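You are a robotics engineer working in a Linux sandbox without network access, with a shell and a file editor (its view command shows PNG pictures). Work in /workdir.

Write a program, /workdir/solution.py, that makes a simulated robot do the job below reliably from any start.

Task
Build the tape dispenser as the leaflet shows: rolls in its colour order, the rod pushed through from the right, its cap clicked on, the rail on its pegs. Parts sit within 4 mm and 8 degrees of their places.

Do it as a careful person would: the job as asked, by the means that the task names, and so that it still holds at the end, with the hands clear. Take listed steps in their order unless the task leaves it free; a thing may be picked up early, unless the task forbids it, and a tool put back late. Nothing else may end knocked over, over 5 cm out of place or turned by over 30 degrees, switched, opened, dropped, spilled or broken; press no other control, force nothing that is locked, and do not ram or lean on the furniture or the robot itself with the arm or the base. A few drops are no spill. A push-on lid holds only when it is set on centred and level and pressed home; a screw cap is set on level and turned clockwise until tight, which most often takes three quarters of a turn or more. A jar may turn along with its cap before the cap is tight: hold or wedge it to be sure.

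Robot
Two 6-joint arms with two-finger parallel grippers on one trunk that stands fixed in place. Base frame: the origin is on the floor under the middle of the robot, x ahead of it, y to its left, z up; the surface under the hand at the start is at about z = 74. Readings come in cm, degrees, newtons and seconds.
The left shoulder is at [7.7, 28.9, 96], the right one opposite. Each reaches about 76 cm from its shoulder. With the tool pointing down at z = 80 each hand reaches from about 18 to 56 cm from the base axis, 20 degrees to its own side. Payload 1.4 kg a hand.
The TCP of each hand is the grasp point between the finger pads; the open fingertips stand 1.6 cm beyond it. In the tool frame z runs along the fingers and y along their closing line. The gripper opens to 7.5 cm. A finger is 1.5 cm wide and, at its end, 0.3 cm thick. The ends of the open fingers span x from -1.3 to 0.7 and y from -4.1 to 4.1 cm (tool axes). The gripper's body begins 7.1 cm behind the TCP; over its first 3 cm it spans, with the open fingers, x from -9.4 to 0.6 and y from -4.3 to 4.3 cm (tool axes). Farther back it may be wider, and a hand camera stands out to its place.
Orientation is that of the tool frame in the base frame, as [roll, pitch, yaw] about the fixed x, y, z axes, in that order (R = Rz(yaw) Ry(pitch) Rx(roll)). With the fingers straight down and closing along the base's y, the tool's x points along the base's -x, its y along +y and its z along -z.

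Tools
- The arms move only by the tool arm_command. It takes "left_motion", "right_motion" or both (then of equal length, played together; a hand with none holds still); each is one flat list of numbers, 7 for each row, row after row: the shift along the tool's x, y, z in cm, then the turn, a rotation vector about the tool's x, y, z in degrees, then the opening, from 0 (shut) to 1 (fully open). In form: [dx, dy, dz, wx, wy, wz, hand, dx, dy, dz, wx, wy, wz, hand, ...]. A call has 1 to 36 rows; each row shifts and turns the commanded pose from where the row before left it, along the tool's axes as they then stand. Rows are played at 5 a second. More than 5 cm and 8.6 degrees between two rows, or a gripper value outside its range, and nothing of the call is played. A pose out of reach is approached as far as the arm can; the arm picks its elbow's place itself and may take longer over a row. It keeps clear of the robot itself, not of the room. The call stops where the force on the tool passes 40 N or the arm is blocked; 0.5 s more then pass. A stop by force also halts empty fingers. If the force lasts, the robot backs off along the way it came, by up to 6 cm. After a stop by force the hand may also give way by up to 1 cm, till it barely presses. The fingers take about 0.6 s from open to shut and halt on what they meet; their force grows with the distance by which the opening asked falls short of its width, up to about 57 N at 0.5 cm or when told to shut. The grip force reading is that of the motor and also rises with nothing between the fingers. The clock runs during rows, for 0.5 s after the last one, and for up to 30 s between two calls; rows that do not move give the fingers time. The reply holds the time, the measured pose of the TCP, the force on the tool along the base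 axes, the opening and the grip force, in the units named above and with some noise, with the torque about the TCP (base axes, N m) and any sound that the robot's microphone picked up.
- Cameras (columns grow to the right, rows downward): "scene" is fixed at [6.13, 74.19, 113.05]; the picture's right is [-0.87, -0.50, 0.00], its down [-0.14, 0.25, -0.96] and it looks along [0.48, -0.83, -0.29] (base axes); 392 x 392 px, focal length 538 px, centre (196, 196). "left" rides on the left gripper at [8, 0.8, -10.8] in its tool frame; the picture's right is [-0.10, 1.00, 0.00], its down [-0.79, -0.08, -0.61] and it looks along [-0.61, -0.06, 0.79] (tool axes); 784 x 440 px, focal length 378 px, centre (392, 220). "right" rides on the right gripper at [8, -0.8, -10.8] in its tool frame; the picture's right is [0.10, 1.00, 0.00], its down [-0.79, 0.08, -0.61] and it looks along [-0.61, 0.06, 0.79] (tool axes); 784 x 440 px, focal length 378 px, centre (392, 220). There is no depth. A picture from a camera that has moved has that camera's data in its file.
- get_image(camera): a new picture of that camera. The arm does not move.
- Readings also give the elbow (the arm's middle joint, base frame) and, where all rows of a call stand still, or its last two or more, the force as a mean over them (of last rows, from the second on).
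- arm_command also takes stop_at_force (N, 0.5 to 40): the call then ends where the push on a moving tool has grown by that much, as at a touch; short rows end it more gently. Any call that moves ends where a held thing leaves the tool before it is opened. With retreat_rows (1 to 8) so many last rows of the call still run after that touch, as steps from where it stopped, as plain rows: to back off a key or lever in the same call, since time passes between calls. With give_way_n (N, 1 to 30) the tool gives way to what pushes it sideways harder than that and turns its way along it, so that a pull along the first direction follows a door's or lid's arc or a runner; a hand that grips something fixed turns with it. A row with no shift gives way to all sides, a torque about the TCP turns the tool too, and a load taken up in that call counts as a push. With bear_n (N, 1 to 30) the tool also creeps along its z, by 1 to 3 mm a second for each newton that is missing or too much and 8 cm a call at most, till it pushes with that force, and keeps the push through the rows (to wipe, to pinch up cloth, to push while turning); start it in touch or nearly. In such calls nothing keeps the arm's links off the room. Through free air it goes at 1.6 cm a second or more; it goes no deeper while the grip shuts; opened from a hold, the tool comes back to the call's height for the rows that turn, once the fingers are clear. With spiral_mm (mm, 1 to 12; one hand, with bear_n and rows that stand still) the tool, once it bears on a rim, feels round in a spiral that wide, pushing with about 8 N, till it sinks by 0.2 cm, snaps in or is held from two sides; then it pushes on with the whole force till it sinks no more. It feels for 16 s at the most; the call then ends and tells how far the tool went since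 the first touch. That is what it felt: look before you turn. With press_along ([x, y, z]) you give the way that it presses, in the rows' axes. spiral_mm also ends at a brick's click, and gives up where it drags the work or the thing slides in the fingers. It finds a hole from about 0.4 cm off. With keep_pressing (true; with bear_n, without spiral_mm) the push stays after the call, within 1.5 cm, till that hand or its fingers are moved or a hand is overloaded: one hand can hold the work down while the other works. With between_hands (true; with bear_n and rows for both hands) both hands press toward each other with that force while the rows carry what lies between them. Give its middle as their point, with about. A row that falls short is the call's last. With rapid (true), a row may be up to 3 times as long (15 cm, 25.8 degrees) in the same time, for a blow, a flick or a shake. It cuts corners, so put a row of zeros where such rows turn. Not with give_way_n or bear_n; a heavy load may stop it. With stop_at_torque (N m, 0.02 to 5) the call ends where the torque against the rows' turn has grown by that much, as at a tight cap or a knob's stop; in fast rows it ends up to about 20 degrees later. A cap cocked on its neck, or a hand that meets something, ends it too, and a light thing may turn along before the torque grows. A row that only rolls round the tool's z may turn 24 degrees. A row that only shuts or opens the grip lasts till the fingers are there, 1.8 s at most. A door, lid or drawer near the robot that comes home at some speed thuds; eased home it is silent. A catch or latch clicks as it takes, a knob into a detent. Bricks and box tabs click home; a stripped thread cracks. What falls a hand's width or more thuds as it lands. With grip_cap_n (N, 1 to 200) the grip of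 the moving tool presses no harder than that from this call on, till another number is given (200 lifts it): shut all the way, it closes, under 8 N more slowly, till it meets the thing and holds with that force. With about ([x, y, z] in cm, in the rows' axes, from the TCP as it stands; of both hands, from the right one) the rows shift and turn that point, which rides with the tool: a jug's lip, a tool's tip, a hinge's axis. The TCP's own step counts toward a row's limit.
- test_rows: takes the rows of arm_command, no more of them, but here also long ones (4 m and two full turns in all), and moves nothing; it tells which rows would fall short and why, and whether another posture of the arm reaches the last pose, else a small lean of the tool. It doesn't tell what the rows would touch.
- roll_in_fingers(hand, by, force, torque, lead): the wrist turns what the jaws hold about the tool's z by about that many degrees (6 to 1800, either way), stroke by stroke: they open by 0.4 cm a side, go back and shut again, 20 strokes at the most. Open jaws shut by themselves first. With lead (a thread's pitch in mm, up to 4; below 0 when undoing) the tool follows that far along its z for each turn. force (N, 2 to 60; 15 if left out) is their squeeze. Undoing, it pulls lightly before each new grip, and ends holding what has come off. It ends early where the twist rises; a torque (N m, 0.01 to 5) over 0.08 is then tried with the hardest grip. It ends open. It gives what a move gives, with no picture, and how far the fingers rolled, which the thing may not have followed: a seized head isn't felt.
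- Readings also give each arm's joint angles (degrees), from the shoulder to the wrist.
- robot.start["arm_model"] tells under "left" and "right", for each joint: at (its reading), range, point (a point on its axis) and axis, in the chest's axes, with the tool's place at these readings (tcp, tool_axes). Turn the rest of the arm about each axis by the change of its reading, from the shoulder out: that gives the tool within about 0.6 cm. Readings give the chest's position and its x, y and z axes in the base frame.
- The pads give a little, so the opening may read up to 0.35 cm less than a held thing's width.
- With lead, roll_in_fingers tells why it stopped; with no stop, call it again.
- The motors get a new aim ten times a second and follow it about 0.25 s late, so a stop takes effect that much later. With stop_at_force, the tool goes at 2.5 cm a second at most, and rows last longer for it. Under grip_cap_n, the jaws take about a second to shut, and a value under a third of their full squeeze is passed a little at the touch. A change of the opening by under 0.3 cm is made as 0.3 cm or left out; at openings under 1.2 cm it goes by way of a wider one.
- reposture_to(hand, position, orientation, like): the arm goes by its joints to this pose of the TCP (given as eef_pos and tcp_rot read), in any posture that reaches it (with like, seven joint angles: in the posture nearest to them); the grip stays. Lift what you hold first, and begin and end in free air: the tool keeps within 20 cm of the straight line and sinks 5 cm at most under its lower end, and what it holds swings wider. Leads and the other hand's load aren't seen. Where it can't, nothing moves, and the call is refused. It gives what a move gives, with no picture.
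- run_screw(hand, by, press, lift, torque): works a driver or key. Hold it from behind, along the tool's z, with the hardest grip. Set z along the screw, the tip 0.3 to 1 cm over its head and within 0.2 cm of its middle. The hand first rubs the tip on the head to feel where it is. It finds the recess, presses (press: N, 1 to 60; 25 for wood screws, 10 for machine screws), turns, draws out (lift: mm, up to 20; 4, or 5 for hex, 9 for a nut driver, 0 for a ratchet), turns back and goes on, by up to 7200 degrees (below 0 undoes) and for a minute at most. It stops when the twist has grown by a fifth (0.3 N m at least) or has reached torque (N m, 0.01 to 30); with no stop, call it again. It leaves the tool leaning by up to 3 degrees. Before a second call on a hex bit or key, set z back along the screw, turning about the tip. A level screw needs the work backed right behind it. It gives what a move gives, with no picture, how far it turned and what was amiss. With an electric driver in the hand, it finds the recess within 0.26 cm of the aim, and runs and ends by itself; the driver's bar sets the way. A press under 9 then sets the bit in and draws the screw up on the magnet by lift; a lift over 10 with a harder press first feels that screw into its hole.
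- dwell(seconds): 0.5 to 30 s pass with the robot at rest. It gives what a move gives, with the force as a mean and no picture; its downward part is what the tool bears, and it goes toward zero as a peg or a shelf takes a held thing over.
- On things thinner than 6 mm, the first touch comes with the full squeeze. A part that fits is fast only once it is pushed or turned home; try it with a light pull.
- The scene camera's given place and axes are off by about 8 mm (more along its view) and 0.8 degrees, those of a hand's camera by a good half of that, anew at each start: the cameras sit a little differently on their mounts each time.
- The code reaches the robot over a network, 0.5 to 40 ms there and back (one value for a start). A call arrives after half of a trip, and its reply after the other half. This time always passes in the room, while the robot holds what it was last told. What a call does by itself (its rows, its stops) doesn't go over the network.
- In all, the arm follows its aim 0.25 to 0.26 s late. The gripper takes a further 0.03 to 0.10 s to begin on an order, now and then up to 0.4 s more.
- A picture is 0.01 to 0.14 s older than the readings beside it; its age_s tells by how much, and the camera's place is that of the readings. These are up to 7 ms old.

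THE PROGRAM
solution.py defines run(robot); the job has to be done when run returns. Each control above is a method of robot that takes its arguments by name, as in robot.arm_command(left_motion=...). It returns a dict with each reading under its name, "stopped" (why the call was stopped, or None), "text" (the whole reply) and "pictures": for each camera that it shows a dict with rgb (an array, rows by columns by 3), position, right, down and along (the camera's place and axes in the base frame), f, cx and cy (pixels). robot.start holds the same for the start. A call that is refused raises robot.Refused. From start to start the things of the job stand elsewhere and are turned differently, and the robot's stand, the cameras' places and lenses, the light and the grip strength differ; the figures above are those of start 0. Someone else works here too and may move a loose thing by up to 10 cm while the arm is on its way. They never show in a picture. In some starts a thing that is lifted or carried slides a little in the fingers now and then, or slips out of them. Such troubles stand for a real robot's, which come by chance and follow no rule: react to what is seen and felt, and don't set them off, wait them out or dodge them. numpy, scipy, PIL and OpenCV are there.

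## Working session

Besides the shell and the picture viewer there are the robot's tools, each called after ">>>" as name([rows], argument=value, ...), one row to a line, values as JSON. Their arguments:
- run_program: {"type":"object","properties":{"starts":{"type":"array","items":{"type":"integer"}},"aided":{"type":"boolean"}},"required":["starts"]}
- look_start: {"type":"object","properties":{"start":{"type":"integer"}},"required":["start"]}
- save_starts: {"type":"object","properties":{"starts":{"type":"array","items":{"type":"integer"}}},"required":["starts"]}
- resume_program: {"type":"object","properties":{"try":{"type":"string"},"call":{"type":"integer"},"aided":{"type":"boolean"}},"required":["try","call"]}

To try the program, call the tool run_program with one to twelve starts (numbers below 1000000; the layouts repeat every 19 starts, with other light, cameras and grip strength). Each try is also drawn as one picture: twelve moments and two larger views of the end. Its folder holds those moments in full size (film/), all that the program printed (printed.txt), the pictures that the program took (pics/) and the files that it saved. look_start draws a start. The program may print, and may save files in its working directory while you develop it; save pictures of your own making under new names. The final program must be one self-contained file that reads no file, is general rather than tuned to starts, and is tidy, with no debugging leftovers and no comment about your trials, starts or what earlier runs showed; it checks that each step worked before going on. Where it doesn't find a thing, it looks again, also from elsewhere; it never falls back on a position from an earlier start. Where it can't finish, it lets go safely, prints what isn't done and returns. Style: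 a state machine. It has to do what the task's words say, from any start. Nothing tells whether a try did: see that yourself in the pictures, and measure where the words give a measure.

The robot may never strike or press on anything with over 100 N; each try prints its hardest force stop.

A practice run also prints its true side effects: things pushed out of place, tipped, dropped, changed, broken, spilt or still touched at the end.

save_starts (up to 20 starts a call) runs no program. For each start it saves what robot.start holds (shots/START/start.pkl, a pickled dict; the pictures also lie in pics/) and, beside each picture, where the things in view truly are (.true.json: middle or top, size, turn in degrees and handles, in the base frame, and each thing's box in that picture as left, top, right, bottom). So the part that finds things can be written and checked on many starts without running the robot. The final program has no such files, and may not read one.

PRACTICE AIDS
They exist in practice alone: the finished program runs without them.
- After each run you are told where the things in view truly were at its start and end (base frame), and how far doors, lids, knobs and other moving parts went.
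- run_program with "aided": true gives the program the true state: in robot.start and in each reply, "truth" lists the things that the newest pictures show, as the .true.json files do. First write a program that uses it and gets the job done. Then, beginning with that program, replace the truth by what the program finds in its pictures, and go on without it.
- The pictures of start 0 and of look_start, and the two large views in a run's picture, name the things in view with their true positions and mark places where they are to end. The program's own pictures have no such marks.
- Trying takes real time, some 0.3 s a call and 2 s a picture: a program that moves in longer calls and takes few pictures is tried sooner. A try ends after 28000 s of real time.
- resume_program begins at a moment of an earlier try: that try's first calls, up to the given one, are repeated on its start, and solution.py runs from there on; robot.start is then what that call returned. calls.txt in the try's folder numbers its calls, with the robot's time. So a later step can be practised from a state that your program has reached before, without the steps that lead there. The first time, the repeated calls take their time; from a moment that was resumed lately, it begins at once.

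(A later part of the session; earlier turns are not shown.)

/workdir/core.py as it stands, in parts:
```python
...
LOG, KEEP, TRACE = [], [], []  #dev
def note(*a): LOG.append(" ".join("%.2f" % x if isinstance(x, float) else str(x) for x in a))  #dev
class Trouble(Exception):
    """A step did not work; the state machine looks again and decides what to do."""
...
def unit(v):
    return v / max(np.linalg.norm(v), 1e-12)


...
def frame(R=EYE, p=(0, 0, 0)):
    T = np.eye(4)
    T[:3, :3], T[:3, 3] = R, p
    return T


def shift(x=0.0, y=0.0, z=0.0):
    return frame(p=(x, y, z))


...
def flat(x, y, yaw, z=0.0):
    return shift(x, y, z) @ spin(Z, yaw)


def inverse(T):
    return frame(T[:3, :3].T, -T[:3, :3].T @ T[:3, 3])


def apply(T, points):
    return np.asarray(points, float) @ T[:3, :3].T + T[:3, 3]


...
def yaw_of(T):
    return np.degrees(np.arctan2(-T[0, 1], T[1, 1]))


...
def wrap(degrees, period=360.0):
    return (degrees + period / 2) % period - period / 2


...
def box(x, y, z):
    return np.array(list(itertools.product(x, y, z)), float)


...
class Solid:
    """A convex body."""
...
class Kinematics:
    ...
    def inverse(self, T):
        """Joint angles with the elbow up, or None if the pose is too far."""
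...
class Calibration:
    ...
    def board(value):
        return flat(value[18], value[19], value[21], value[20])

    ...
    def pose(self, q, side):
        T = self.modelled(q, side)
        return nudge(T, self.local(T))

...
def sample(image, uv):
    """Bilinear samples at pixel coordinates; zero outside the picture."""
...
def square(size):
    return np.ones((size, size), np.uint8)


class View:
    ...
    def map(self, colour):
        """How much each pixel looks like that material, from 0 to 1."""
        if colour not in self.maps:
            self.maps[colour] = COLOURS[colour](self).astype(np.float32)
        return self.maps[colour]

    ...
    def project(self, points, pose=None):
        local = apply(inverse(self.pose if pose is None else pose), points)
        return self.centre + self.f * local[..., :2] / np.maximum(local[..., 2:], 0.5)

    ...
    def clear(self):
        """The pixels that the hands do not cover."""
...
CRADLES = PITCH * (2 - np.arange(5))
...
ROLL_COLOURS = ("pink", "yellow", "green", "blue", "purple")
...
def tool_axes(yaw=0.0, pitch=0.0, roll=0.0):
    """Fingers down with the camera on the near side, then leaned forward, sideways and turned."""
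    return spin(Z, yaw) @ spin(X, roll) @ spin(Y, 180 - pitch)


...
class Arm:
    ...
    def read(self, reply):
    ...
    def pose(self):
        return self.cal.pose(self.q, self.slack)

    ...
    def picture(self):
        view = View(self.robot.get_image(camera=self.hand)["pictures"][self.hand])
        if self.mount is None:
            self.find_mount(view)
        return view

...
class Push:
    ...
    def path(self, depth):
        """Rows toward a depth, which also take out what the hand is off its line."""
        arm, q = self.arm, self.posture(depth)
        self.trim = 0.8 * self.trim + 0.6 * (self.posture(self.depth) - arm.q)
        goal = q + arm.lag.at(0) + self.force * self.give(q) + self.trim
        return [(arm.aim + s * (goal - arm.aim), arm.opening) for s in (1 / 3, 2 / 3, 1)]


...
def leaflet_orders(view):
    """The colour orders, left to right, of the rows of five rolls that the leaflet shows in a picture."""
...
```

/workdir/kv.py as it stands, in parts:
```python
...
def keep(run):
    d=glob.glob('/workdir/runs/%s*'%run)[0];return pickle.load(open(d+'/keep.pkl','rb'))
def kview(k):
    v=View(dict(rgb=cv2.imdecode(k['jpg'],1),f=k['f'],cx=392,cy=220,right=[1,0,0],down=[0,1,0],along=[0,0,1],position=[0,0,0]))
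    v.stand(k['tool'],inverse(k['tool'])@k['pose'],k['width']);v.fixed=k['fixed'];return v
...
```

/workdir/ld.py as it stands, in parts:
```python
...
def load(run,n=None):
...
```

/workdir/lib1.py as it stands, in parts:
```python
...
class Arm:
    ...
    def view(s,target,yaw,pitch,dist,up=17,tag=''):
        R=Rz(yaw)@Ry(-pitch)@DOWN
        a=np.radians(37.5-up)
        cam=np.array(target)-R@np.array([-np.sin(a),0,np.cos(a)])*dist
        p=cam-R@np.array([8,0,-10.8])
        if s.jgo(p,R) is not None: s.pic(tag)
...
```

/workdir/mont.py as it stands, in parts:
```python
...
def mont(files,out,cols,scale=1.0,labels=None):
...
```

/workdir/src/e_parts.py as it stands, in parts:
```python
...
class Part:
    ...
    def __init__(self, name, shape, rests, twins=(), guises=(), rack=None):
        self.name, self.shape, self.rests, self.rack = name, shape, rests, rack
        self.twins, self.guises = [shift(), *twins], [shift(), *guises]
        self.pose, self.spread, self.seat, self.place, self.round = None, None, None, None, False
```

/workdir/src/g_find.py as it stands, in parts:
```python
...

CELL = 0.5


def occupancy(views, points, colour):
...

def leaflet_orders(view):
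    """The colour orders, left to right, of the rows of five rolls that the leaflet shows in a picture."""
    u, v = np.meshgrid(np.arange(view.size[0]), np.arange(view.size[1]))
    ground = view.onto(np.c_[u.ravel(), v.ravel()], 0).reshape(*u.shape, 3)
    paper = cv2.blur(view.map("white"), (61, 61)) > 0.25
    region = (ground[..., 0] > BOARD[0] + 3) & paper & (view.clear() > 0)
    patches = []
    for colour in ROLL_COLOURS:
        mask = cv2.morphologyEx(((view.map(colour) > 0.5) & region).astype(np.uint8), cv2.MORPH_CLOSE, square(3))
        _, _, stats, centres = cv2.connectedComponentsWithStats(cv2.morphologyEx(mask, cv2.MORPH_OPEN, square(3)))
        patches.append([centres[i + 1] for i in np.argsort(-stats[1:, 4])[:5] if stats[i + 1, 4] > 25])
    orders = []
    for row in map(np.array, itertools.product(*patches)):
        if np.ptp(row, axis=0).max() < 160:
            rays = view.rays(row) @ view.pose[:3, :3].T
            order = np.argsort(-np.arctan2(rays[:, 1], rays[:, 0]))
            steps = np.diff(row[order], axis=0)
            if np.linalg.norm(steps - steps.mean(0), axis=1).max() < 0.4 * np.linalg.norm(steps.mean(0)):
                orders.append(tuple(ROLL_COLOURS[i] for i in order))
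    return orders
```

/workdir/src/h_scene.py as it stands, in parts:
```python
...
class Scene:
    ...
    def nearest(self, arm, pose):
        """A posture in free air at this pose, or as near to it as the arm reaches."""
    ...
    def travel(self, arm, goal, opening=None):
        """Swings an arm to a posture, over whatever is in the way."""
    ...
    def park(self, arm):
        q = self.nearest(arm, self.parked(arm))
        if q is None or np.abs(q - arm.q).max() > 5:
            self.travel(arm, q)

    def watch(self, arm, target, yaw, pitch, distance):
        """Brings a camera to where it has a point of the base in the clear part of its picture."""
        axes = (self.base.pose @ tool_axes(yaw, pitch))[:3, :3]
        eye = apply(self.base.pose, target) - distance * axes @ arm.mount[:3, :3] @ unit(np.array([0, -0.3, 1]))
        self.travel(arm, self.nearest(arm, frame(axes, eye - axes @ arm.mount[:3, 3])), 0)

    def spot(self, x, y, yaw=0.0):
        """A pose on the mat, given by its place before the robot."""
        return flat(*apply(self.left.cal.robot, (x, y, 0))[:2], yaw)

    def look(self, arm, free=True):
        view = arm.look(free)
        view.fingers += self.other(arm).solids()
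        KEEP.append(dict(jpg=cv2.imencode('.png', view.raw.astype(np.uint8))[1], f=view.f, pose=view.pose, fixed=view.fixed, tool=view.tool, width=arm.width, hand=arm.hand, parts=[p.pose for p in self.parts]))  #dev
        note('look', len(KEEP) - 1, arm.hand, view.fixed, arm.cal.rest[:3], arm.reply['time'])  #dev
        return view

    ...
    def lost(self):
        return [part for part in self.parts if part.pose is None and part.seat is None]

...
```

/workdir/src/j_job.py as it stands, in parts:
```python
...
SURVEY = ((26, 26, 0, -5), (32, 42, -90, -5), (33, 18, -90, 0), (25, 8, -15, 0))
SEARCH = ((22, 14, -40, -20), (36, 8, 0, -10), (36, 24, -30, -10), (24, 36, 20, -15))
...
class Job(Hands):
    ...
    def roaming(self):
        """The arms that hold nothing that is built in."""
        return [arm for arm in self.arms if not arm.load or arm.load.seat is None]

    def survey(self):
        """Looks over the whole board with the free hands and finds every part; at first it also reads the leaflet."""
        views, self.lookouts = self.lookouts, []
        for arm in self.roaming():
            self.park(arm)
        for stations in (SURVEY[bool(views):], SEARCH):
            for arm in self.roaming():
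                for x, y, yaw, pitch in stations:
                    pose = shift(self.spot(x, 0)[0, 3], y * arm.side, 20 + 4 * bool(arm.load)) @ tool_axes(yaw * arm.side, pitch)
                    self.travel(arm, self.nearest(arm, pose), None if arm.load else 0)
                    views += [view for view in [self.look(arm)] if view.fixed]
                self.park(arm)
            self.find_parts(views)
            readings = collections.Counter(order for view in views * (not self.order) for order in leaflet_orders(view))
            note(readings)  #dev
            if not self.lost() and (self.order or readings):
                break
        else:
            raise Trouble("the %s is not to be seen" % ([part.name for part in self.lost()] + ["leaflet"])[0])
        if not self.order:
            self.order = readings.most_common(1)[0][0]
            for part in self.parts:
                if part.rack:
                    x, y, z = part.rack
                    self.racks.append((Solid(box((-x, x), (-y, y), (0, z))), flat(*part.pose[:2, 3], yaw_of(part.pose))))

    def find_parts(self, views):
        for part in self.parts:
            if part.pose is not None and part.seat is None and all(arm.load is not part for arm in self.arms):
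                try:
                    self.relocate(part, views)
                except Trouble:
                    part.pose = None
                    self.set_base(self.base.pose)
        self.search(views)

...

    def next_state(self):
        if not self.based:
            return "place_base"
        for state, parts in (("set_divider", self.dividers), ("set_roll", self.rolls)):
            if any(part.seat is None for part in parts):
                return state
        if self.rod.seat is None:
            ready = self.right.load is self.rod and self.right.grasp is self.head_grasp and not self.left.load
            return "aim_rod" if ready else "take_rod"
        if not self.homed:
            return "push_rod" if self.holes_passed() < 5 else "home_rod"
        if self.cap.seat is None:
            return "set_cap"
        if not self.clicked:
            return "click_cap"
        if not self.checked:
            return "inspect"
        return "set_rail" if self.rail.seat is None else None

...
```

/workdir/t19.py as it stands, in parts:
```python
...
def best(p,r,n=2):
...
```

```bash
cd /workdir; cat > t1.py <<'E'
from kv import *
for run in ('049_start33','049_start24','049_start21','049_start36'):
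    K=keep(run)
    print(run,len(K))
    for i,k in enumerate(K[:16]):
        v=kview(k)
        print(i,k['hand'],k['fixed'],k['pose'][:3,3],leaflet_orders(v))
E
python3 t1.py; python3 kv.py 049_start33 2 1 0 1 raw
```

```text
049_start33 80
0 left True [-14.19  34.82  35.83] []
1 right True [-13.83 -18.65  36.09] []
2 left True [-1.5  49.38 31.59] []
3 left True [-0.45 26.23 31.55] []
4 left True [-16.62  10.89  31.31] []
5 right True [ -1.23 -44.4   30.98] []
6 right True [  0.05 -26.82  30.93] []
7 right True [-16.13 -12.21  30.62] []
8 left True [-7.76 30.79 31.94] []
9 left True [-5.71 19.06 31.72] []
10 left True [-3.31 28.51 32.12] []
11 left True [-14.94  35.06  33.09] []
12 right True [-14.7  -17.56  33.  ] []
13 right True [-4.57 -9.01 32.12] []
14 right True [ -3.17 -27.95  32.01] []
15 right True [-15.53 -34.99  32.66] []
049_start24 80
0 left True [-22.37  32.9   34.1 ] []
1 right True [-23.88 -19.87  36.1 ] []
2 left True [-8.05 48.73 30.3 ] []
3 left True [-8.93 25.06 30.04] []
4 left True [-25.07  10.95  29.95] []
5 right True [-10.06 -47.15  31.5 ] []
6 right True [ -9.87 -26.11  31.71] []
7 right True [-26.25 -10.69  31.71] []
8 left True [-13.95  35.    30.28] []
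9 left True [-14.84  20.89  30.2 ] []
10 left True [-12.46  29.24  30.65] []
11 left True [-24.07  35.29  31.54] []
12 right True [-23.81 -17.01  33.57] []
13 right True [-14.08  -9.84  32.89] []
14 right True [-12.23 -27.7   32.67] []
15 right True [-24.06 -34.95  33.38] []
049_start21 159
0 left True [-12.76  13.15  35.95] []
1 right True [-13.45 -40.17  35.48] [('pink', 'yellow', 'green', 'blue', 'purple'), ('pink', 'yellow', 'green', 'blue', 'purple')]
2 left False [ 0.82 40.65 30.49] []
3 left True [ 1.82 26.47 30.87] []
4 left True [-14.03  10.97  30.71] []
5 right True [  2.11 -49.41  31.42] [('pink', 'yellow', 'green', 'blue', 'purple')]
6 right True [  3.18 -26.43  31.05] []
7 right True [-13.27 -10.69  30.63] [('pink', 'yellow', 'green', 'blue', 'purple')]
8 left True [-11.6   17.17  32.83] []
9 left True [-1.18  8.55 32.31] [('pink', 'yellow', 'green', 'blue', 'purple'), ('pink', 'yellow', 'green', 'blue', 'purple')]
10 left True [ 0.56 27.58 31.71] []
11 left True [-11.53  34.63  32.34] []
12 right True [ -5.41 -37.36  31.37] []
13 right True [ -3.88 -24.48  31.35] []
14 right True [ -1.98 -33.7   31.21] []
15 right True [-11.2  -34.76  32.67] [('pink', 'yellow', 'green', 'blue', 'purple')]
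049_start36 128
0 left True [-18.58  36.26  35.77] [('pink', 'yellow', 'green', 'blue', 'purple')]
1 right True [-19.76 -16.87  35.19] []
2 left True [-4.93 49.36 31.21] []
3 left True [-4.65 25.87 31.14] [('pink', 'yellow', 'green', 'blue', 'purple')]
4 left True [-20.55  10.59  30.79] []
5 right True [ -5.27 -43.66  30.87] [('pink', 'yellow', 'green', 'blue', 'purple')]
6 right True [ -4.53 -26.17  30.99] []
7 right True [-20.66 -10.84  30.85] [('pink', 'yellow', 'green', 'blue', 'purple')]
8 left True [-13.72  27.38  31.96] []
9 left True [-9.35 16.83 31.94] []
10 left True [-6.83 27.11 31.66] []
11 left True [-18.75  34.87  32.66] []
12 right True [-18.47 -17.06  32.84] []
13 right True [ -9.35 -10.31  31.85] []
14 right True [ -6.59 -27.55  31.74] []
15 right True [-18.74 -35.09  32.53] []
```

View /workdir/v/a.png

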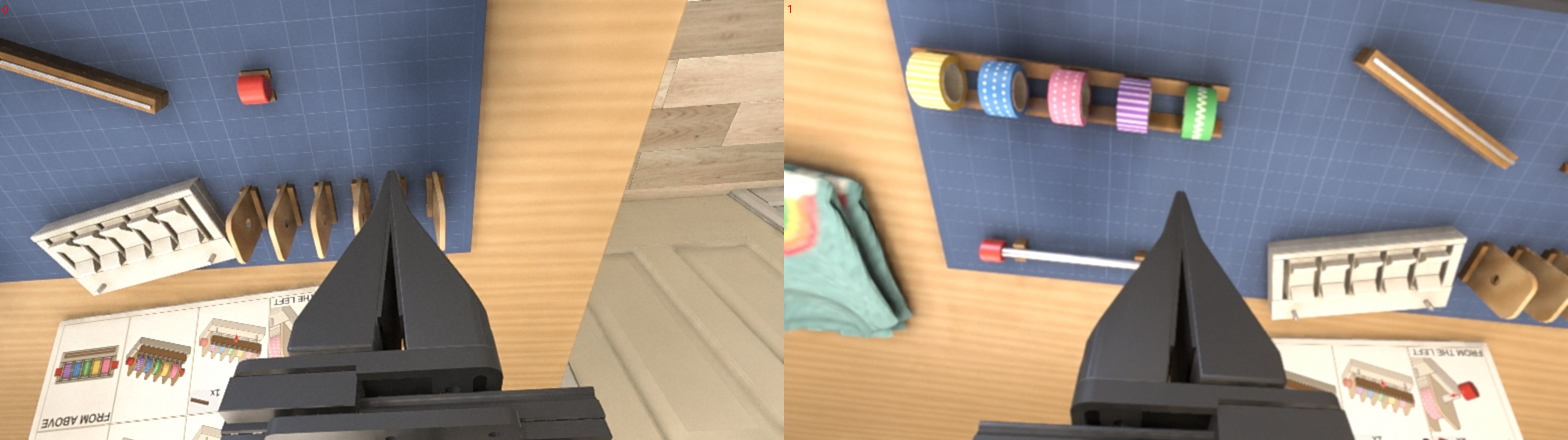

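View /workdir/start0/pics/000_scene.png

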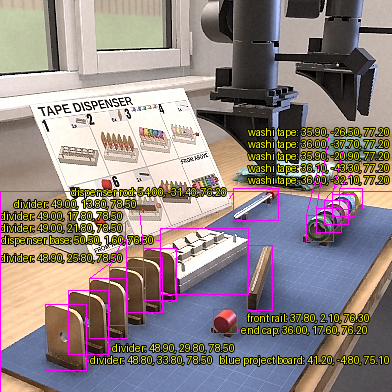

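```bash
cd /workdir; cat > t1.py <<'E'
import json,glob,numpy as np
np.set_printoptions(precision=1,suppress=True)
for s in range(19):
    T={}
    for f in glob.glob('shots/%d/pics/*.true.json'%s):
        d=json.load(open(f))
        d=d if isinstance(d,list) else d.get('things',d)
        for t in d: T[t['name']]=t
    if s==0: print(T.keys()); print([T[k] for k in T if 'leaf' in k or 'board' in k])
    L=[T[k] for k in T if 'leaf' in k];B=[T[k] for k in T if 'board' in k]
    f=lambda t:(t.get('middle') or t.get('top'),t.get('size'),t.get('turn'))
    print(s,[f(t) for t in L],[f(t) for t in B])
E
python3 t1.py | cut -c1-700; cat src/d_fit.py
```

```text
dict_keys(['dispenser base', 'divider', 'washi tape', 'dispenser rod', 'front rail', 'end cap', 'blue project board'])
[{'name': 'blue project board', 'centre': [41.2, -4.8, 75.1], 'size': [86.0, 34.0, 2.2], 'yaw': -89.0, 'tilt': 0, 'foot_top_z': [74.0, 76.2], 'box': [0, 0, 732, 301]}]
0 [] [(None, [86.0, 34.0, 2.2], None)]
1 [] [(None, [86.0, 34.0, 2.2], None)]
2 [] [(None, [86.0, 34.0, 2.2], None)]
3 [] [(None, [86.0, 34.0, 2.2], None)]
4 [] [(None, [86.0, 34.0, 2.2], None)]
5 [] [(None, [86.0, 34.0, 2.2], None)]
6 [] [(None, [86.0, 34.0, 2.2], None)]
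7 [] [(None, [86.0, 34.0, 2.2], None)]
8 [] [(None, [86.0, 34.0, 2.2], None)]
9 [] [(None, [86.0, 34.0, 2.2], None)]
10 [] [(None, [86.0, 34.0, 2.2], None)]
11 [] [(None, [86.0, 34.0, 2.2], None)]
12 [] [(None, [86.0, 34.0, 2.2], None)]
13 [] [(None, [86.0, 34.0, 2.2], None)]
14 [] [(None, [86.0, 34.0, 2.2], None)]
15 [] [(None, [86.0, 34.0, 2.2], None)]
16 [] [(None, [86.0, 34.0, 2.2], None)]
17 [] [(None, [86.0, 34.0, 2.2], None)]
18 [] [(None, [86.0, 34.0, 2.2], None)]
# ---------------------------------------------------------------- fitting outlines

def along_path(points, spacing):
    """Evenly spaced points of a polyline, with its direction at each."""
    points = np.asarray(points, float)
    steps = np.diff(points, axis=0)
    lengths = np.maximum(np.linalg.norm(steps, axis=1), 1e-9)
    ends = np.cumsum(lengths)
    count = max(int(ends[-1] / spacing), 1)
    at = (np.arange(count) + 0.5) * ends[-1] / count
    i = np.searchsorted(ends, at)
    directions = steps[i] / lengths[i, None]
    return points[i + 1] - directions * (ends[i] - at)[:, None], directions


def closed(points):
    return np.vstack([points, points[:1]])


class Shape:
    """A rigid part: convex bodies, and borders of its faces that show as edges.

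    A border is a polyline and its face's normal; the face lies to the left of it. The colour
    is one for all, or one for each outlined body.
    """

    def __init__(self, colour, bodies, outlined=(), borders=(), spacing=0.3):
        self.colours, self.spacing = (colour,) if isinstance(colour, str) else colour, spacing
        self.solids = [Solid(points) for points in bodies]
        self.outlined = [self.solids[i] for i in outlined]
        self.points = np.vstack([solid.points for solid in self.solids])
        self.borders = np.zeros((0, 4, 3))
        for path, normal in borders:
            points, directions = along_path(path, spacing)
            normals = np.tile(np.asarray(normal, float), (len(points), 1))
            self.borders = np.vstack([self.borders, np.stack([points, directions, np.cross(normals, directions), normals], 1)])

    def at(self, pose):
        return [(solid, pose) for solid in self.solids]

    def edges(self, view, pose, others):
        """Visible edge points in the part's frame, their outward picture normals, and their body (-1 on borders)."""
        eye = apply(inverse(pose), view.pose[:3, 3])
        sight = eye - self.borders[:, 0]
        facing = (sight * self.borders[:, 3]).sum(1) > 0.15 * np.linalg.norm(sight, axis=1)
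        rows = [self.borders[facing, :3]]
        for solid in self.outlined:
            hull = cv2.convexHull(view.project(apply(pose, solid.points)).astype(np.float32), returnPoints=False).ravel()
            points, directions = along_path(closed(solid.points[hull]), self.spacing)
            rows.append(np.stack([points, directions, solid.centre - points], 1))
        points, directions, inward = np.vstack(rows).transpose(1, 0, 2)
        body = np.repeat(np.arange(len(rows)) - 1, [len(row) for row in rows])
        uv, ahead, within = (view.project(apply(pose, points + 0.01 * d)) for d in (0, directions, inward))
        normals = (ahead - uv)[:, ::-1] * [1, -1]
        normals /= np.maximum(np.linalg.norm(normals, axis=1, keepdims=True), 1e-9)
        normals *= -np.sign(((within - uv) * normals).sum(1, keepdims=True))
        keep = view.inside(uv, 6) & (apply(inverse(view.pose) @ pose, points)[:, 2] > 2)
        if "steel" in self.colours:   # its underside mirrors the mat
            keep &= (body != self.colours.index("steel")) | (points * (1, 0, 1) @ pose[2, :3] > -0.2)
        if keep.any():
            world = apply(pose, points[keep])
            keep[keep] = ~view.hidden(world, others) & ~view.hidden(world, self.at(pose), -0.03, fingers=False)
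        return points[keep], normals[keep], body[keep]


def edge_candidates(view, colours, uv, normals, body, reach):
    """Offsets along the normals at which the picture has an edge of that material, and their scores."""
    t = np.arange(-reach - 4, reach + 5)
    line = uv[:, None] + t[:, None] * normals[:, None]
    beside = 1.2 * normals[:, None, ::-1] * [1, -1]
    rgb = sum(sample(view.rgb, line + k * beside) for k in (-1, 0, 1)) / 3
    material = np.choose(body.clip(0, len(colours) - 1)[:, None], [sample(view.map(c), line) for c in colours])
    material = np.maximum(material, 0.25 * sample(view.map("glare"), line))

    def moved(values, *offsets):
        return sum(values[:, 4 + k:len(t) - 4 + k] for k in offsets) / len(offsets)

    slope = np.zeros(rgb.shape[:2])
    slope[:, 1:-1] = np.linalg.norm(rgb[:, 2:] - rgb[:, :-2], axis=2)
    before, here, after = (moved(slope, k) for k in (-1, 0, 1))
    step = np.linalg.norm(moved(rgb, 2, 3) - moved(rgb, -2, -3), axis=2)
    contrast = np.minimum(2 * here, step) / (moved(rgb, 0).mean(2) + 40)
    score = contrast ** 2 / (contrast ** 2 + 0.2 ** 2) * (0.15 + 0.85 * moved(material, -3, -4))
    score *= 1 - 0.5 * (body >= 0)[:, None] * moved(material, 3, 4)
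    score *= (here >= before) & (here > after) & view.inside(line[:, 4:-4], 5)
    return t[4:-4] + 0.5 * (after - before) / np.maximum(2 * here - before - after, 1e-6).clip(np.abs(after - before)), score


class Fit:
    """The pose at which a shape's edges match the pictures best, near an expected pose.

    The spread holds the expected error along (cm) and about (degrees) the shape's own axes through the pivot.
    """

    def __init__(self, shape, expected, spread, views, others=(), pivot=(0, 0, 0)):
        self.shape, self.views, self.others, self.pivot = shape, views, others, np.array(pivot, float)
        self.scale = np.r_[spread[:3], np.radians(spread[3:])]
        self.pose, self.state = expected, np.zeros(6)
        self.support, self.count, self.error = 0.0, 0, np.asarray(spread, float)
        if self.measure(None):
            self.guess()
            self.refine((3, 2))
        if self.measure(6):
            self.refine((2, 1.3, 1))
        if self.measure(4):
            self.refine((1, 0.8, 0.8))
            self.judge()

    def measure(self, reach):
        found = []
        for view in self.views:
            points, normals, body = self.shape.edges(view, self.pose, self.others)
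            if len(points):
                T = inverse(view.pose) @ self.pose
                local = apply(T, points)
                pull = np.c_[normals, -(normals * local[:, :2]).sum(1) / local[:, 2]] * view.f / local[:, 2:] @ T[:3, :3]
                J = np.c_[pull, np.cross(points - self.pivot, pull)] * self.scale
                found.append((view, view.project(apply(self.pose, points)), normals, body, J))
        if sum(len(f[1]) for f in found) < 8:
            return False
        self.J, self.step = np.vstack([f[4] for f in found]), np.zeros(6)
        self.reach = reach or int(np.clip(2.5 * np.percentile(np.linalg.norm(self.J, axis=1), 80), 6, 45))
        candidates = [edge_candidates(f[0], self.shape.colours, *f[1:4], self.reach) for f in found]
        self.offsets, self.scores = (np.vstack(c) for c in zip(*candidates))
        return True

    def guess(self):
        """Random search over the whole spread, narrowing round the best matches."""
        random, few = np.random.default_rng(0), slice(None, None, 1 + len(self.J) // 250)
        J, scores, rows = self.J[few], self.scores[few], np.arange(len(self.J[few]))
        best, width = np.zeros((1, 6)), 1.2
        for blur in (self.reach / 7, self.reach / 12, self.reach / 20, 0):
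            blur = max(blur, 1.2)
            shifts = np.arange(-int(2.5 * blur), int(2.5 * blur) + 1)
            padded = np.pad(scores, ((0, 0), (len(shifts), len(shifts))))
            profile = np.max([np.roll(padded, k, 1) * np.exp(-0.5 * (k / blur) ** 2) for k in shifts], axis=0)
            tried = np.vstack([best, best[random.integers(len(best), size=1500)] + width * random.normal(size=(1500, 6))])
            tried *= self.scale > 0
            columns = np.rint(tried @ J.T + self.reach + len(shifts)).astype(int).clip(0, profile.shape[1] - 1)
            merit = profile[rows, columns].mean(1) - 0.006 * (tried ** 2).sum(1)
            best, width = tried[np.argsort(-merit)[:12]], width / 2.5
        self.step = best[0]

    def matches(self, width):
        misses = self.offsets - (self.J @ self.step)[:, None]
        value = self.scores * np.exp(-0.5 * (misses / width) ** 2)
        rows, best = np.arange(len(value)), value.argmax(1)
        return self.offsets[rows, best], value[rows, best]

    def refine(self, widths):
        for width in widths:
            targets, weights = self.matches(width)
            weighted = self.J.T * weights * 0.5
            self.information = weighted @ self.J + np.eye(6)
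            self.step = np.linalg.solve(self.information, weighted @ targets - self.state)
        move = self.step * self.scale
        self.pose = self.pose @ frame(turn(move[3:]), move[:3] + self.pivot) @ shift(*-self.pivot)
        self.state = self.state + self.step

    def judge(self):
        self.count, self.support = len(self.J), float((self.matches(1.2)[1] > 0.2).mean())
        error = np.sqrt(np.diag(np.linalg.inv(self.information))) * self.scale
        self.error = np.r_[error[:3], np.degrees(error[3:])]
```

```bash
cd /workdir; cat > t1.py <<'E'
from kv import *
import os
ims=[];names=[];seen=set()
for d in sorted(glob.glob('runs/*_start*'),reverse=True):
    s=int(d.split('start')[-1])%19
    if s in seen or not os.path.exists(d+'/keep.pkl'): continue
    K=pickle.load(open(d+'/keep.pkl','rb'))
    if len(K)<8 or 'tool' not in K[0]: continue
    if K[0]['hand']!='left' or K[1]['hand']!='right' or K[0]['pose'][2,3]<33: continue
    seen.add(s)
    ys=np.arange(40,-40,-.125);zs=np.arange(20,-2,-.125)
    Yg,Zg=np.meshgrid(ys,zs);P=np.stack([22+0.35*Zg,Yg,Zg],-1)
    out=np.zeros(P.shape,np.float32);best=np.zeros(P.shape[:2])
    for k in K[:8]:
        if not k['fixed']: continue
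        v=kview(k);uv=v.project(P);w=sample(v.clear(),uv)/np.linalg.norm(P-v.pose[:3,3],axis=-1)*(apply(inverse(v.pose),P)[...,2]>3)
        m=w>best;out[m]=sample(v.raw,uv)[m];best[m]=w[m]
    out[:,::80]=(255,0,0);out[::80]=(255,0,0)
    ims.append(Image.fromarray(out.astype(np.uint8)));names.append(d[5:])
print(names)
mont(ims,'v/a.png',3,0.85,names)
E
python3 t1.py
```

```text
['049_start36', '049_start33', '049_start24', '049_start21', '036_start7', '036_start0', '020_start11', '014_start8']
```

View /workdir/v/a.png

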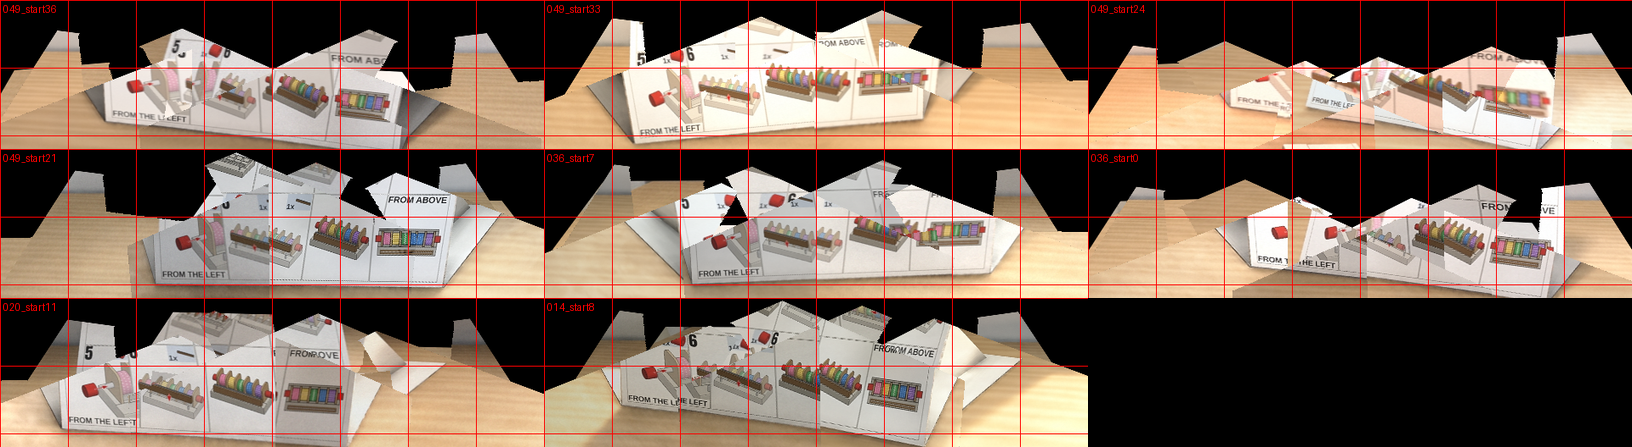

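```bash
cd /workdir; cat > t1.py <<'E'
from kv import *
ims=[]
for run,i,crop in (('049_start33',0,(40,325,200,405)),('049_start33',7,None),('049_start24',7,None),('049_start24',5,None)):
    v=kview(keep(run)[i])
    if crop is None:
        c=v.project(np.array([(24,-16,6.)]))[0].astype(int);c=np.clip(c,(80,40),(704,400));crop=(c[0]-80,c[1]-40,c[0]+80,c[1]+40)
    sl=(slice(crop[1],crop[3]),slice(crop[0],crop[2]))
    ims.append(Image.fromarray(v.rgb[sl].clip(0,255).astype(np.uint8)))
    out=np.zeros(v.rgb.shape,np.uint8)
    for c,col in zip(('white',)+ROLL_COLOURS,((90,90,90),(255,100,200),(255,255,0),(0,200,0),(0,120,255),(150,0,255))): out[v.map(c)>.5]=col
    ims.append(Image.fromarray(out[sl]))
mont(ims,'v/a.png',2,3,range(8))
E
python3 t1.py
```

```text
(no output)
```

View /workdir/v/a.png

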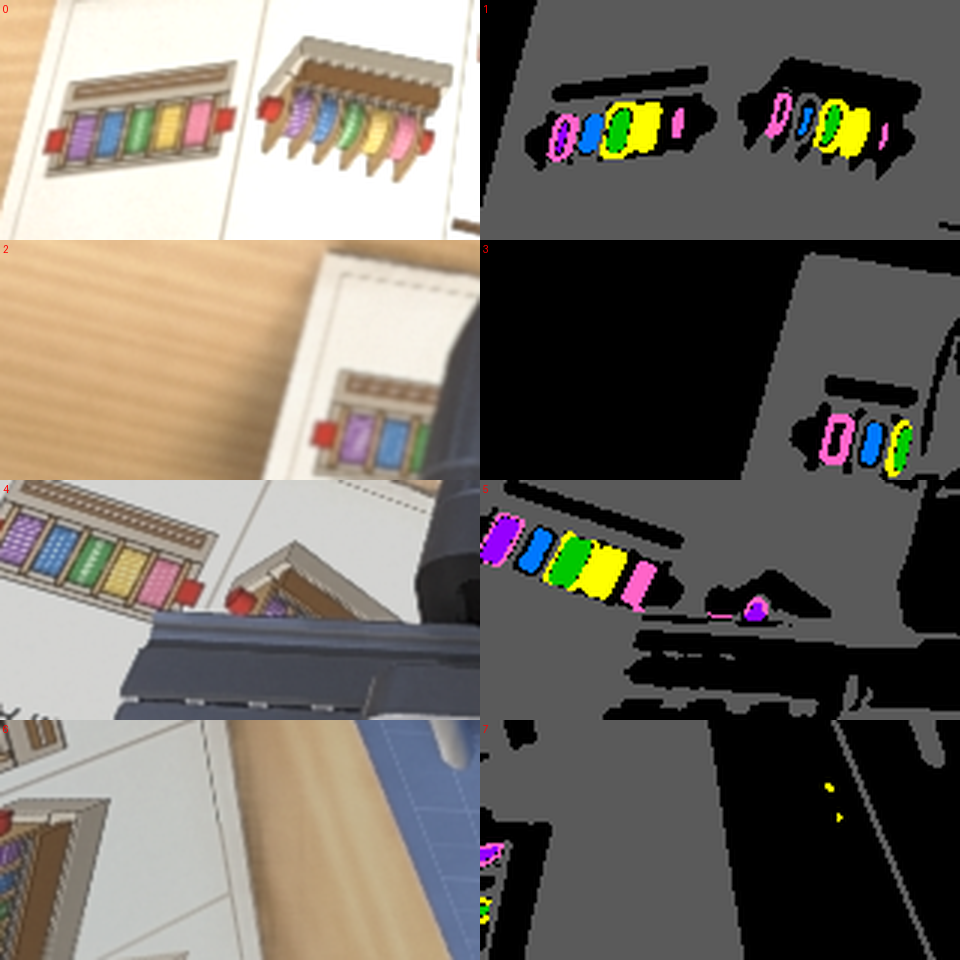

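```bash
cd /workdir; python3 - <<'E'
s=open('src/g_find.py').read()
i=s.index('def leaflet_orders')
s=s[:i]+'''def leaflet_order(view):
    """The rolls' colours, left to right, as the leaflet's plan shows them between the rod's red ends; None if unclear."""
    red = cv2.morphologyEx((view.map("red") * view.clear() > 0.5).astype(np.uint8), cv2.MORPH_OPEN, square(3))
    _, _, stats, centres = cv2.connectedComponentsWithStats(red)
    shades, readings = np.dstack([view.warm, view.tint]), []
    for left, right in itertools.permutations(centres[1:][np.argsort(-stats[1:, 4])[:20]] + 0.5, 2):
        along = right - left
        across, middles = along[::-1] * [1, -1], (left + right) / 2 - CRADLES[:, None] / 19.9 * along
        rightward = view.pose[:3, :2] @ along
        if -rightward[1] < max(50, 0.8 * np.linalg.norm(along)):
            continue
        paper = np.median(sample(shades, np.vstack([middles + k * across for k in (-0.4, -0.3, 0.3, 0.4)])), axis=0)
        warm, tint = (np.mean([sample(shades, middles + k * across) for k in (-0.05, 0, 0.05)], axis=0) - paper).T
        if np.hypot(warm, tint).min() > 0.15:
            hues = np.degrees(np.arctan2(tint, warm))
            note("hues", hues % 360, np.hypot(warm, tint), np.linalg.norm(along))  #dev
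            readings += [(np.abs(wrap(hues - [PRINTED_HUES[colour] for colour in order])).max(), order)
                         for order in itertools.permutations(ROLL_COLOURS)]
    error, order = min(readings, default=(180, None))
    note("leaflet", error, order)  #dev
    return order if error < 25 else None


'''
s=s.replace('CELL = 0.5\n','CELL = 0.5\nPRINTED_HUES = {"pink": 62, "yellow": 325, "green": 260, "blue": 185, "purple": 110}\n')
open('src/g_find.py','w').write(s)
E
cat build.py; cat dbg.py | head -20; python3 build.py xdev.py; cat > t1.py <<'E'
from kv import *
import os,core
for d in sorted(glob.glob('runs/*_start*'),reverse=True):
    if not os.path.exists(d+'/keep.pkl'): continue
    K=pickle.load(open(d+'/keep.pkl','rb'))
    if len(K)<8 or 'tool' not in K[0]: continue
    if K[0]['hand']!='left' or K[1]['hand']!='right' or K[0]['pose'][2,3]<33: continue
    for i,k in enumerate(K[:16]):
        core.LOG.clear();o=leaflet_order(kview(k))
        if len(core.LOG)>1 and float(core.LOG[-1].split()[1])<45:
            hs=[l for l in core.LOG[:-1]]
            print(d[5:],i,core.LOG[-1][:70], hs if len(hs)<3 else len(hs))
E
python3 t1.py 2>&1 | cut -c1-260 | head -50
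```

```text
"""build.py [extra.py ...] [RUN:CALL]   development build;   build.py final   the tidy one"""
import glob,sys,pickle,base64,re
parts=sorted(glob.glob('/workdir/src/[a-y]_*.py'))
def source(): return ''.join(open(p).read() for p in parts)
if __name__=='__main__':
    s=source()
    open('/workdir/core.py','w').write(s)
    if 'final' in sys.argv:
        s=''.join(l for l in s.splitlines(True) if not l.rstrip().endswith('#dev'))
        open('/workdir/solution.py','w').write(re.sub(r'\n{4,}','\n\n\n',s).rstrip()+'\n');sys.exit()
    extra=''.join('\n\n'+open(f).read() for f in sys.argv[1:] if f.endswith('.py'))
    for a in sys.argv[1:]:
        if ':' in a:
            run,n=a.split(':');C=pickle.load(open(glob.glob('/workdir/runs/%s*'%run)[0]+'/ck.pkl','rb'))
            c=[c for c in C if c['n']==int(n)][-1];print(c['state'],c['time'])
            extra+='\nCKPT=%r\n'%base64.b64encode(pickle.dumps(c))
    open('/workdir/solution.py','w').write(s.rstrip()+'\n'+extra)
from core import *
from PIL import Image
from mont import mont
import pickle,json
np.set_printoptions(precision=2,suppress=True,linewidth=200)
def rpy(a): return (spin(Z,a[2])@spin(Y,a[1])@spin(X,a[0]))[:3,:3]
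def overlay(view,items,zoom=2,crop=None,others=(),pad=25):
    im=cv2.resize(view.raw.astype(np.uint8),None,fx=zoom,fy=zoom,interpolation=cv2.INTER_CUBIC)
    allp=[]
    for shape,pose in items:
        p,n,o=shape.edges(view,pose,others)
        if not len(p): continue
        uv=view.project(apply(pose,p));allp.append(uv)
        off,sc=edge_candidates(view,shape.colours,uv,n,o,4)
        val=(sc*np.exp(-.5*(off/1.2)**2)).max(1)
        for q,w in zip(uv,val):
            cv2.circle(im,(int(round((q[0]*zoom-.5)*16)),int(round((q[1]*zoom-.5)*16))),20,(0,255,0) if w>0.2 else (255,0,255),-1,cv2.LINE_AA,4)
    if crop is True and allp:
        a=np.vstack(allp);lo=np.maximum(a.min(0)-pad,0);hi=a.max(0)+pad;crop=(*lo,*hi)
    if crop is not None and crop is not True:
049_start36 0 leaflet 7.24 ('pink', 'yellow', 'green', 'blue', 'purple') ['hues [ 65.48 328.11 267.24 183.99 104.31] [0.66 0.79 0.63 0.68 0.64] 60.40']
049_start33 0 leaflet 12.29 ('pink', 'yellow', 'green', 'blue', 'purple') 3
049_start33 15 leaflet 17.12 ('pink', 'yellow', 'green', 'blue', 'purple') ['hues [ 59.99 331.42 277.12 183.28  95.67] [0.65 0.7  0.61 0.56 0.49] 84.80', 'hues [  3.45 332.51 288.43 180.22  96.67] [0.47 0.63 0.62 0.45 0.47] 79.23']
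049_start24 0 leaflet 22.67 ('pink', 'yellow', 'green', 'blue', 'purple') ['hues [352.79 330.6  307.82 154.54  87.64] [0.63 0.61 0.36 0.32 0.62] 53.64', 'hues [ 61.76 334.04 282.67 173.63  90.18] [0.71 0.73 0.52 0.51 0.66] 60.99']
049_start21 0 leaflet 10.64 ('pink', 'yellow', 'green', 'blue', 'purple') ['hues [ 66.67 335.64 266.39 184.15 105.64] [0.65 0.4  0.58 0.7  0.75] 61.89']
049_start21 1 leaflet 16.11 ('pink', 'yellow', 'green', 'blue', 'purple') 36
049_start21 7 leaflet 7.34 ('pink', 'yellow', 'green', 'blue', 'purple') 6
049_start21 9 leaflet 7.13 ('pink', 'yellow', 'green', 'blue', 'purple') ['hues [ 69.13 328.57 264.71 182.32 106.68] [0.71 0.72 0.61 0.69 0.57] 79.22', 'hues [ 70.79 328.47 263.1  180.21 105.66] [0.71 0.64 0.54 0.66 0.5 ] 75.84']
049_start21 15 leaflet 18.18 ('pink', 'yellow', 'green', 'blue', 'purple') 4
036_start7 7 leaflet 5.65 ('pink', 'yellow', 'green', 'blue', 'purple') ['hues [ 67.64 330.46 265.65 183.14 107.08] [0.69 0.62 0.56 0.71 0.55] 76.52', 'hues [ 40.02  65.39 330.68 173.64 106.01] [0.59 0.64 0.56 0.3  0.56] 92.90']
036_start2 0 leaflet 6.04 ('pink', 'yellow', 'green', 'blue', 'purple') ['hues [172.91 174.32 341.35 338.48 343.17] [0.34 0.21 0.23 0.16 0.31] 485.21', 'hues [ 68.04 330.15 264.81 186.18 105.73] [0.71 0.58 0.62 0.74 0.78] 65.28']
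036_start2 1 leaflet 19.91 ('pink', 'yellow', 'green', 'blue', 'purple') 6
036_start2 7 leaflet 6.24 ('pink', 'yellow', 'green', 'blue', 'purple') 4
036_start17 0 leaflet 8.28 ('pink', 'yellow', 'green', 'blue', 'purple') ['hues [ 65.46 329.48 268.28 184.2  102.8 ] [0.67 0.74 0.63 0.69 0.65] 59.56', 'hues [ 38.32  65.52 330.72 266.94  97.56] [0.16 0.66 0.67 0.24 0.49] 76.86']
036_start0 1 leaflet 42.41 ('pink', 'yellow', 'purple', 'blue', 'green') 11
020_start11 0 leaflet 7.15 ('pink', 'yellow', 'green', 'blue', 'purple') ['hues [ 67.18 332.09 266.61 177.85 109.74] [0.66 0.47 0.56 0.61 0.39] 62.38']
020_start11 1 leaflet 5.97 ('pink', 'yellow', 'green', 'blue', 'purple') 17
019_start11 0 leaflet 6.60 ('pink', 'yellow', 'green', 'blue', 'purple') ['hues [ 67.29 329.72 266.6  178.9  109.6 ] [0.68 0.56 0.57 0.61 0.38] 62.46']
019_start11 1 leaflet 5.45 ('pink', 'yellow', 'green', 'blue', 'purple') 15
015_start11 0 leaflet 6.32 ('pink', 'yellow', 'green', 'blue', 'purple') ['hues [ 67.99 326.15 266.32 182.74 106.83] [0.74 0.97 0.58 0.78 0.78] 62.24']
015_start11 1 leaflet 6.01 ('pink', 'yellow', 'green', 'blue', 'purple') 15
014_start8 0 leaflet 7.07 ('pink', 'yellow', 'green', 'blue', 'purple') ['hues [ 69.07 329.14 264.33 184.07 105.78] [0.69 0.62 0.67 0.79 0.67] 67.84']
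013_start8 0 leaflet 6.93 ('pink', 'yellow', 'green', 'blue', 'purple') ['hues [ 45.    67.13 332.77 235.69 102.26] [0.16 0.64 0.51 0.17 0.47] 84.83', 'hues [ 68.93 328.68 264.29 184.14 106.02] [0.68 0.65 0.66 0.79 0.62] 68.10']
```

```bash
cd /workdir; python3 - <<'E'
import re
s=open('src/g_find.py').read()
s=s.replace('{"pink": 62, "yellow": 325, "green": 260, "blue": 185, "purple": 110}','{"pink": 67, "yellow": 329, "green": 266, "blue": 183, "purple": 106}')
s=s.replace('''            note("hues", hues % 360, np.hypot(warm, tint), np.linalg.norm(along))  #dev\n''','')
open('src/g_find.py','w').write(s)

s=open('src/h_scene.py').read()
old=s[s.index('    def watch('):s.index('    def spot(')]
new='''    def watch(self, arm, target, yaw, pitch, distance, origin=None):
        """Brings a camera to where it has a point of the base, or of another frame, in the clear part of its picture."""
        origin = self.base.pose if origin is None else origin
        axes = (origin @ tool_axes(yaw, pitch))[:3, :3]
        eye = apply(origin, target) - distance * axes @ arm.mount[:3, :3] @ unit(np.array([0, -0.3, 1]))
        self.travel(arm, self.nearest(arm, frame(axes, eye - axes @ arm.mount[:3, 3])), None if arm.load else 0)

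'''
s=s.replace(old,new)
open('src/h_scene.py','w').write(s)

s=open('src/j_job.py').read()
old=s[s.index('    def survey('):s.index('    def find_parts(')]
new='''    def survey(self):
        """Looks over the whole board with the free hands and finds every part."""
        views, self.lookouts = self.lookouts, []
        for arm in self.roaming():
            self.park(arm)
        for stations in (SURVEY[bool(views):], SEARCH):
            for arm in self.roaming():
                for x, y, yaw, pitch in stations:
                    pose = shift(self.spot(x, 0)[0, 3], y * arm.side, 20 + 4 * bool(arm.load)) @ tool_axes(yaw * arm.side, pitch)
                    self.travel(arm, self.nearest(arm, pose), None if arm.load else 0)
                    views += [view for view in [self.look(arm)] if view.fixed]
                self.park(arm)
            self.find_parts(views)
            if not self.lost():
                break
        else:
            raise Trouble("the %s is not to be seen" % self.lost()[0].name)
        self.racks = self.racks or [(Solid(part.rack), flat(*part.pose[:2, 3], yaw_of(part.pose)))
                                    for part in self.parts if part.rack is not None]

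    def read_leaflet(self):
        """Reads the colour order from the leaflet behind the board."""
        for arm, y, distance in ((self.right, -14, 30), (self.right, -20, 26), (self.left, -6, 30), (self.left, 10, 34)):
            self.watch(arm, (24, y, 6), 0, 35, distance, shift())
            self.order = leaflet_order(self.look(arm))
            self.park(arm)
            if self.order:
                return
        raise Trouble("the leaflet cannot be read")

'''
s=s.replace(old,new)
s=s.replace('''    def next_state(self):
''','''    def next_state(self):
        if not self.order:
            return "read_leaflet"
''')
open('src/j_job.py','w').write(s)
s=open('src/e_parts.py').read()
s=s.replace('''        self.name, self.shape, self.rests, self.rack = name, shape, rests, rack
''','''        self.name, self.shape, self.rests = name, shape, rests
        self.rack = rack and box((-rack[0], rack[0]), (-rack[1], rack[1]), (0, rack[2]))
''')
open('src/e_parts.py','w').write(s)
E
python3 build.py xdev.py; cat xdev.py xstop.py; python3 kv.py 049_start21 2 1 114 115 116 117 118 128 raw
```

```text
import pickle,traceback,glob,copy
class Proxy:
    def __init__(s,robot): s.r=robot;s.n=0;s.start=robot.start;s.Refused=robot.Refused;s.time=robot.start['time']
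    def __getattr__(s,k):
        f=getattr(s.r,k)
        def g(**kw):
            s.n+=1;out=f(**kw);s.time=out.get('time',s.time);return out
        return g
CK=[]
def tru(J,tag):
    a=getattr(J,'right',J);R=a.robot
    if 'truth' not in a.reply: return
    t=R.get_image(camera='left')['truth']+R.get_image(camera='right')['truth']
    get=lambda n:sorted({tuple(x['centre']):x for x in t if x['name']==n}.values(),key=lambda x:x['centre'][1])
    if not get('dispenser base'): return
    b=get('dispenser base')[0];B=inverse(flat(*b['centre'][:2],wrap(b['yaw']+90,180),74.88))
    rel=lambda x,ref:'(%.1f %.1f %.1f/%s)'%(*(apply(B,x['centre'])-ref),x.get('tilt'))
    out=[rel(d,(AXIS_X,SLOTS[np.abs(SLOTS-apply(B,d['centre'])[1]).argmin()],AXIS_Z)) for d in get('divider')]
    for n,S in(('dispenser rod',ROD_SEAT),('end cap',CAP_SEAT),('front rail',RAIL_SEAT)):
        out+=[n.split()[-1]+rel(x,S[:3,3]) for x in get(n) if np.abs(apply(B,x['centre'])-S[:3,3])[[0,2]].max()<4]
    out+=['rolls']+['%.1f'%min(apply(B,d['centre'])[1]-CRADLES,key=abs) for d in get('washi tape')]
    note('TRUE',tag,b['centre'][:2],b['yaw'],*out)
def checkpoint(J,state):
    P=J.left.robot
    arms=[dict(cal={k:getattr(a.cal,k) for k in('value','cov','anchor','rest')},lag=dict(a.lag.__dict__),f={k:getattr(a,k) for k in('q','slack','mount','aim','opening','hold','width','origin')},load=a.load and J.parts.index(a.load),grasp=a.grasp and a.grasp._replace(arm=None)._asdict()) for a in J.arms]
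    job={k:v for k,v in J.__dict__.items() if isinstance(v,(int,float,bool,str,tuple,type(None),collections.Counter)) and k!='arms' and not isinstance(v,Grasp)}
    CK.append(copy.deepcopy(dict(n=P.n,time=P.time,state=state,arms=arms,job=job,parts=[(p.pose,p.spread,p.seat,p.place) for p in J.parts],racks=[(s.points,T) for s,T in J.racks],start={k:v for k,v in J.start.items() if k not in('pictures','truth')})))
    note('==',state,'call',P.n,'t',P.time)
def restore(P):
    now=P.start
    import base64
    c=pickle.loads(base64.b64decode(CKPT))
    assert abs(c['time']-now['time'])<3,(c['time'],now['time'])
    P.start=c['start'];P.n=c['n'];J=Job(P);J.__dict__.update(c['job']);J.lookouts=[]
    for a,d in zip(J.arms,c['arms']):
        a.cal.__dict__.update(d['cal']);a.lag.__dict__.update(d['lag']);a.__dict__.update(d['f']);a.read(now)
        a.load=None if d['load'] is None else J.parts[d['load']];a.grasp=d['grasp'] and Grasp(**d['grasp'])._replace(arm=a)
        for g in(J.head_grasp,J.cap_grasp):
            if a.grasp and np.allclose(a.grasp.tool,g.tool): a.grasp=g
    for p,d in zip(J.parts,c['parts']): p.pose,p.spread,p.seat,p.place=(*d,None)[:4]
    for p in J.dividers:
        if p.seat is not None: p.place=shift(AXIS_X,SLOTS[np.abs(SLOTS-p.seat[1,3]).argmin()],AXIS_Z)
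    J.racks=[(Solid(p),T) for p,T in c['racks']]
    return J,c['state']
def run(robot):
    P=Proxy(robot)
    try:
        J,state=restore(P) if robot.start['time']>0.5 else (Job(P),'get_bearings')
        if 'experiment' in globals(): experiment(J,state)
        else: J.run(state if hasattr(J,state) else J.next_state())
        checkpoint(J,'end')
    except Exception: print(traceback.format_exc()[-500:])
    open('log.txt','w').write('\n'.join(LOG))
    for n,o in(('keep',KEEP),('trace',TRACE),('ck',CK)): pickle.dump(o,open(n+'.pkl','wb'))
def experiment(J,state):
    state=state if hasattr(J,state) else J.next_state()
    try:
        while state and state!=globals().get('STOP'):
            checkpoint(J,state)
            state=getattr(J,state)() or J.next_state()
    except Trouble as t: note('TROUBLE',state,t);print(state,t)
```

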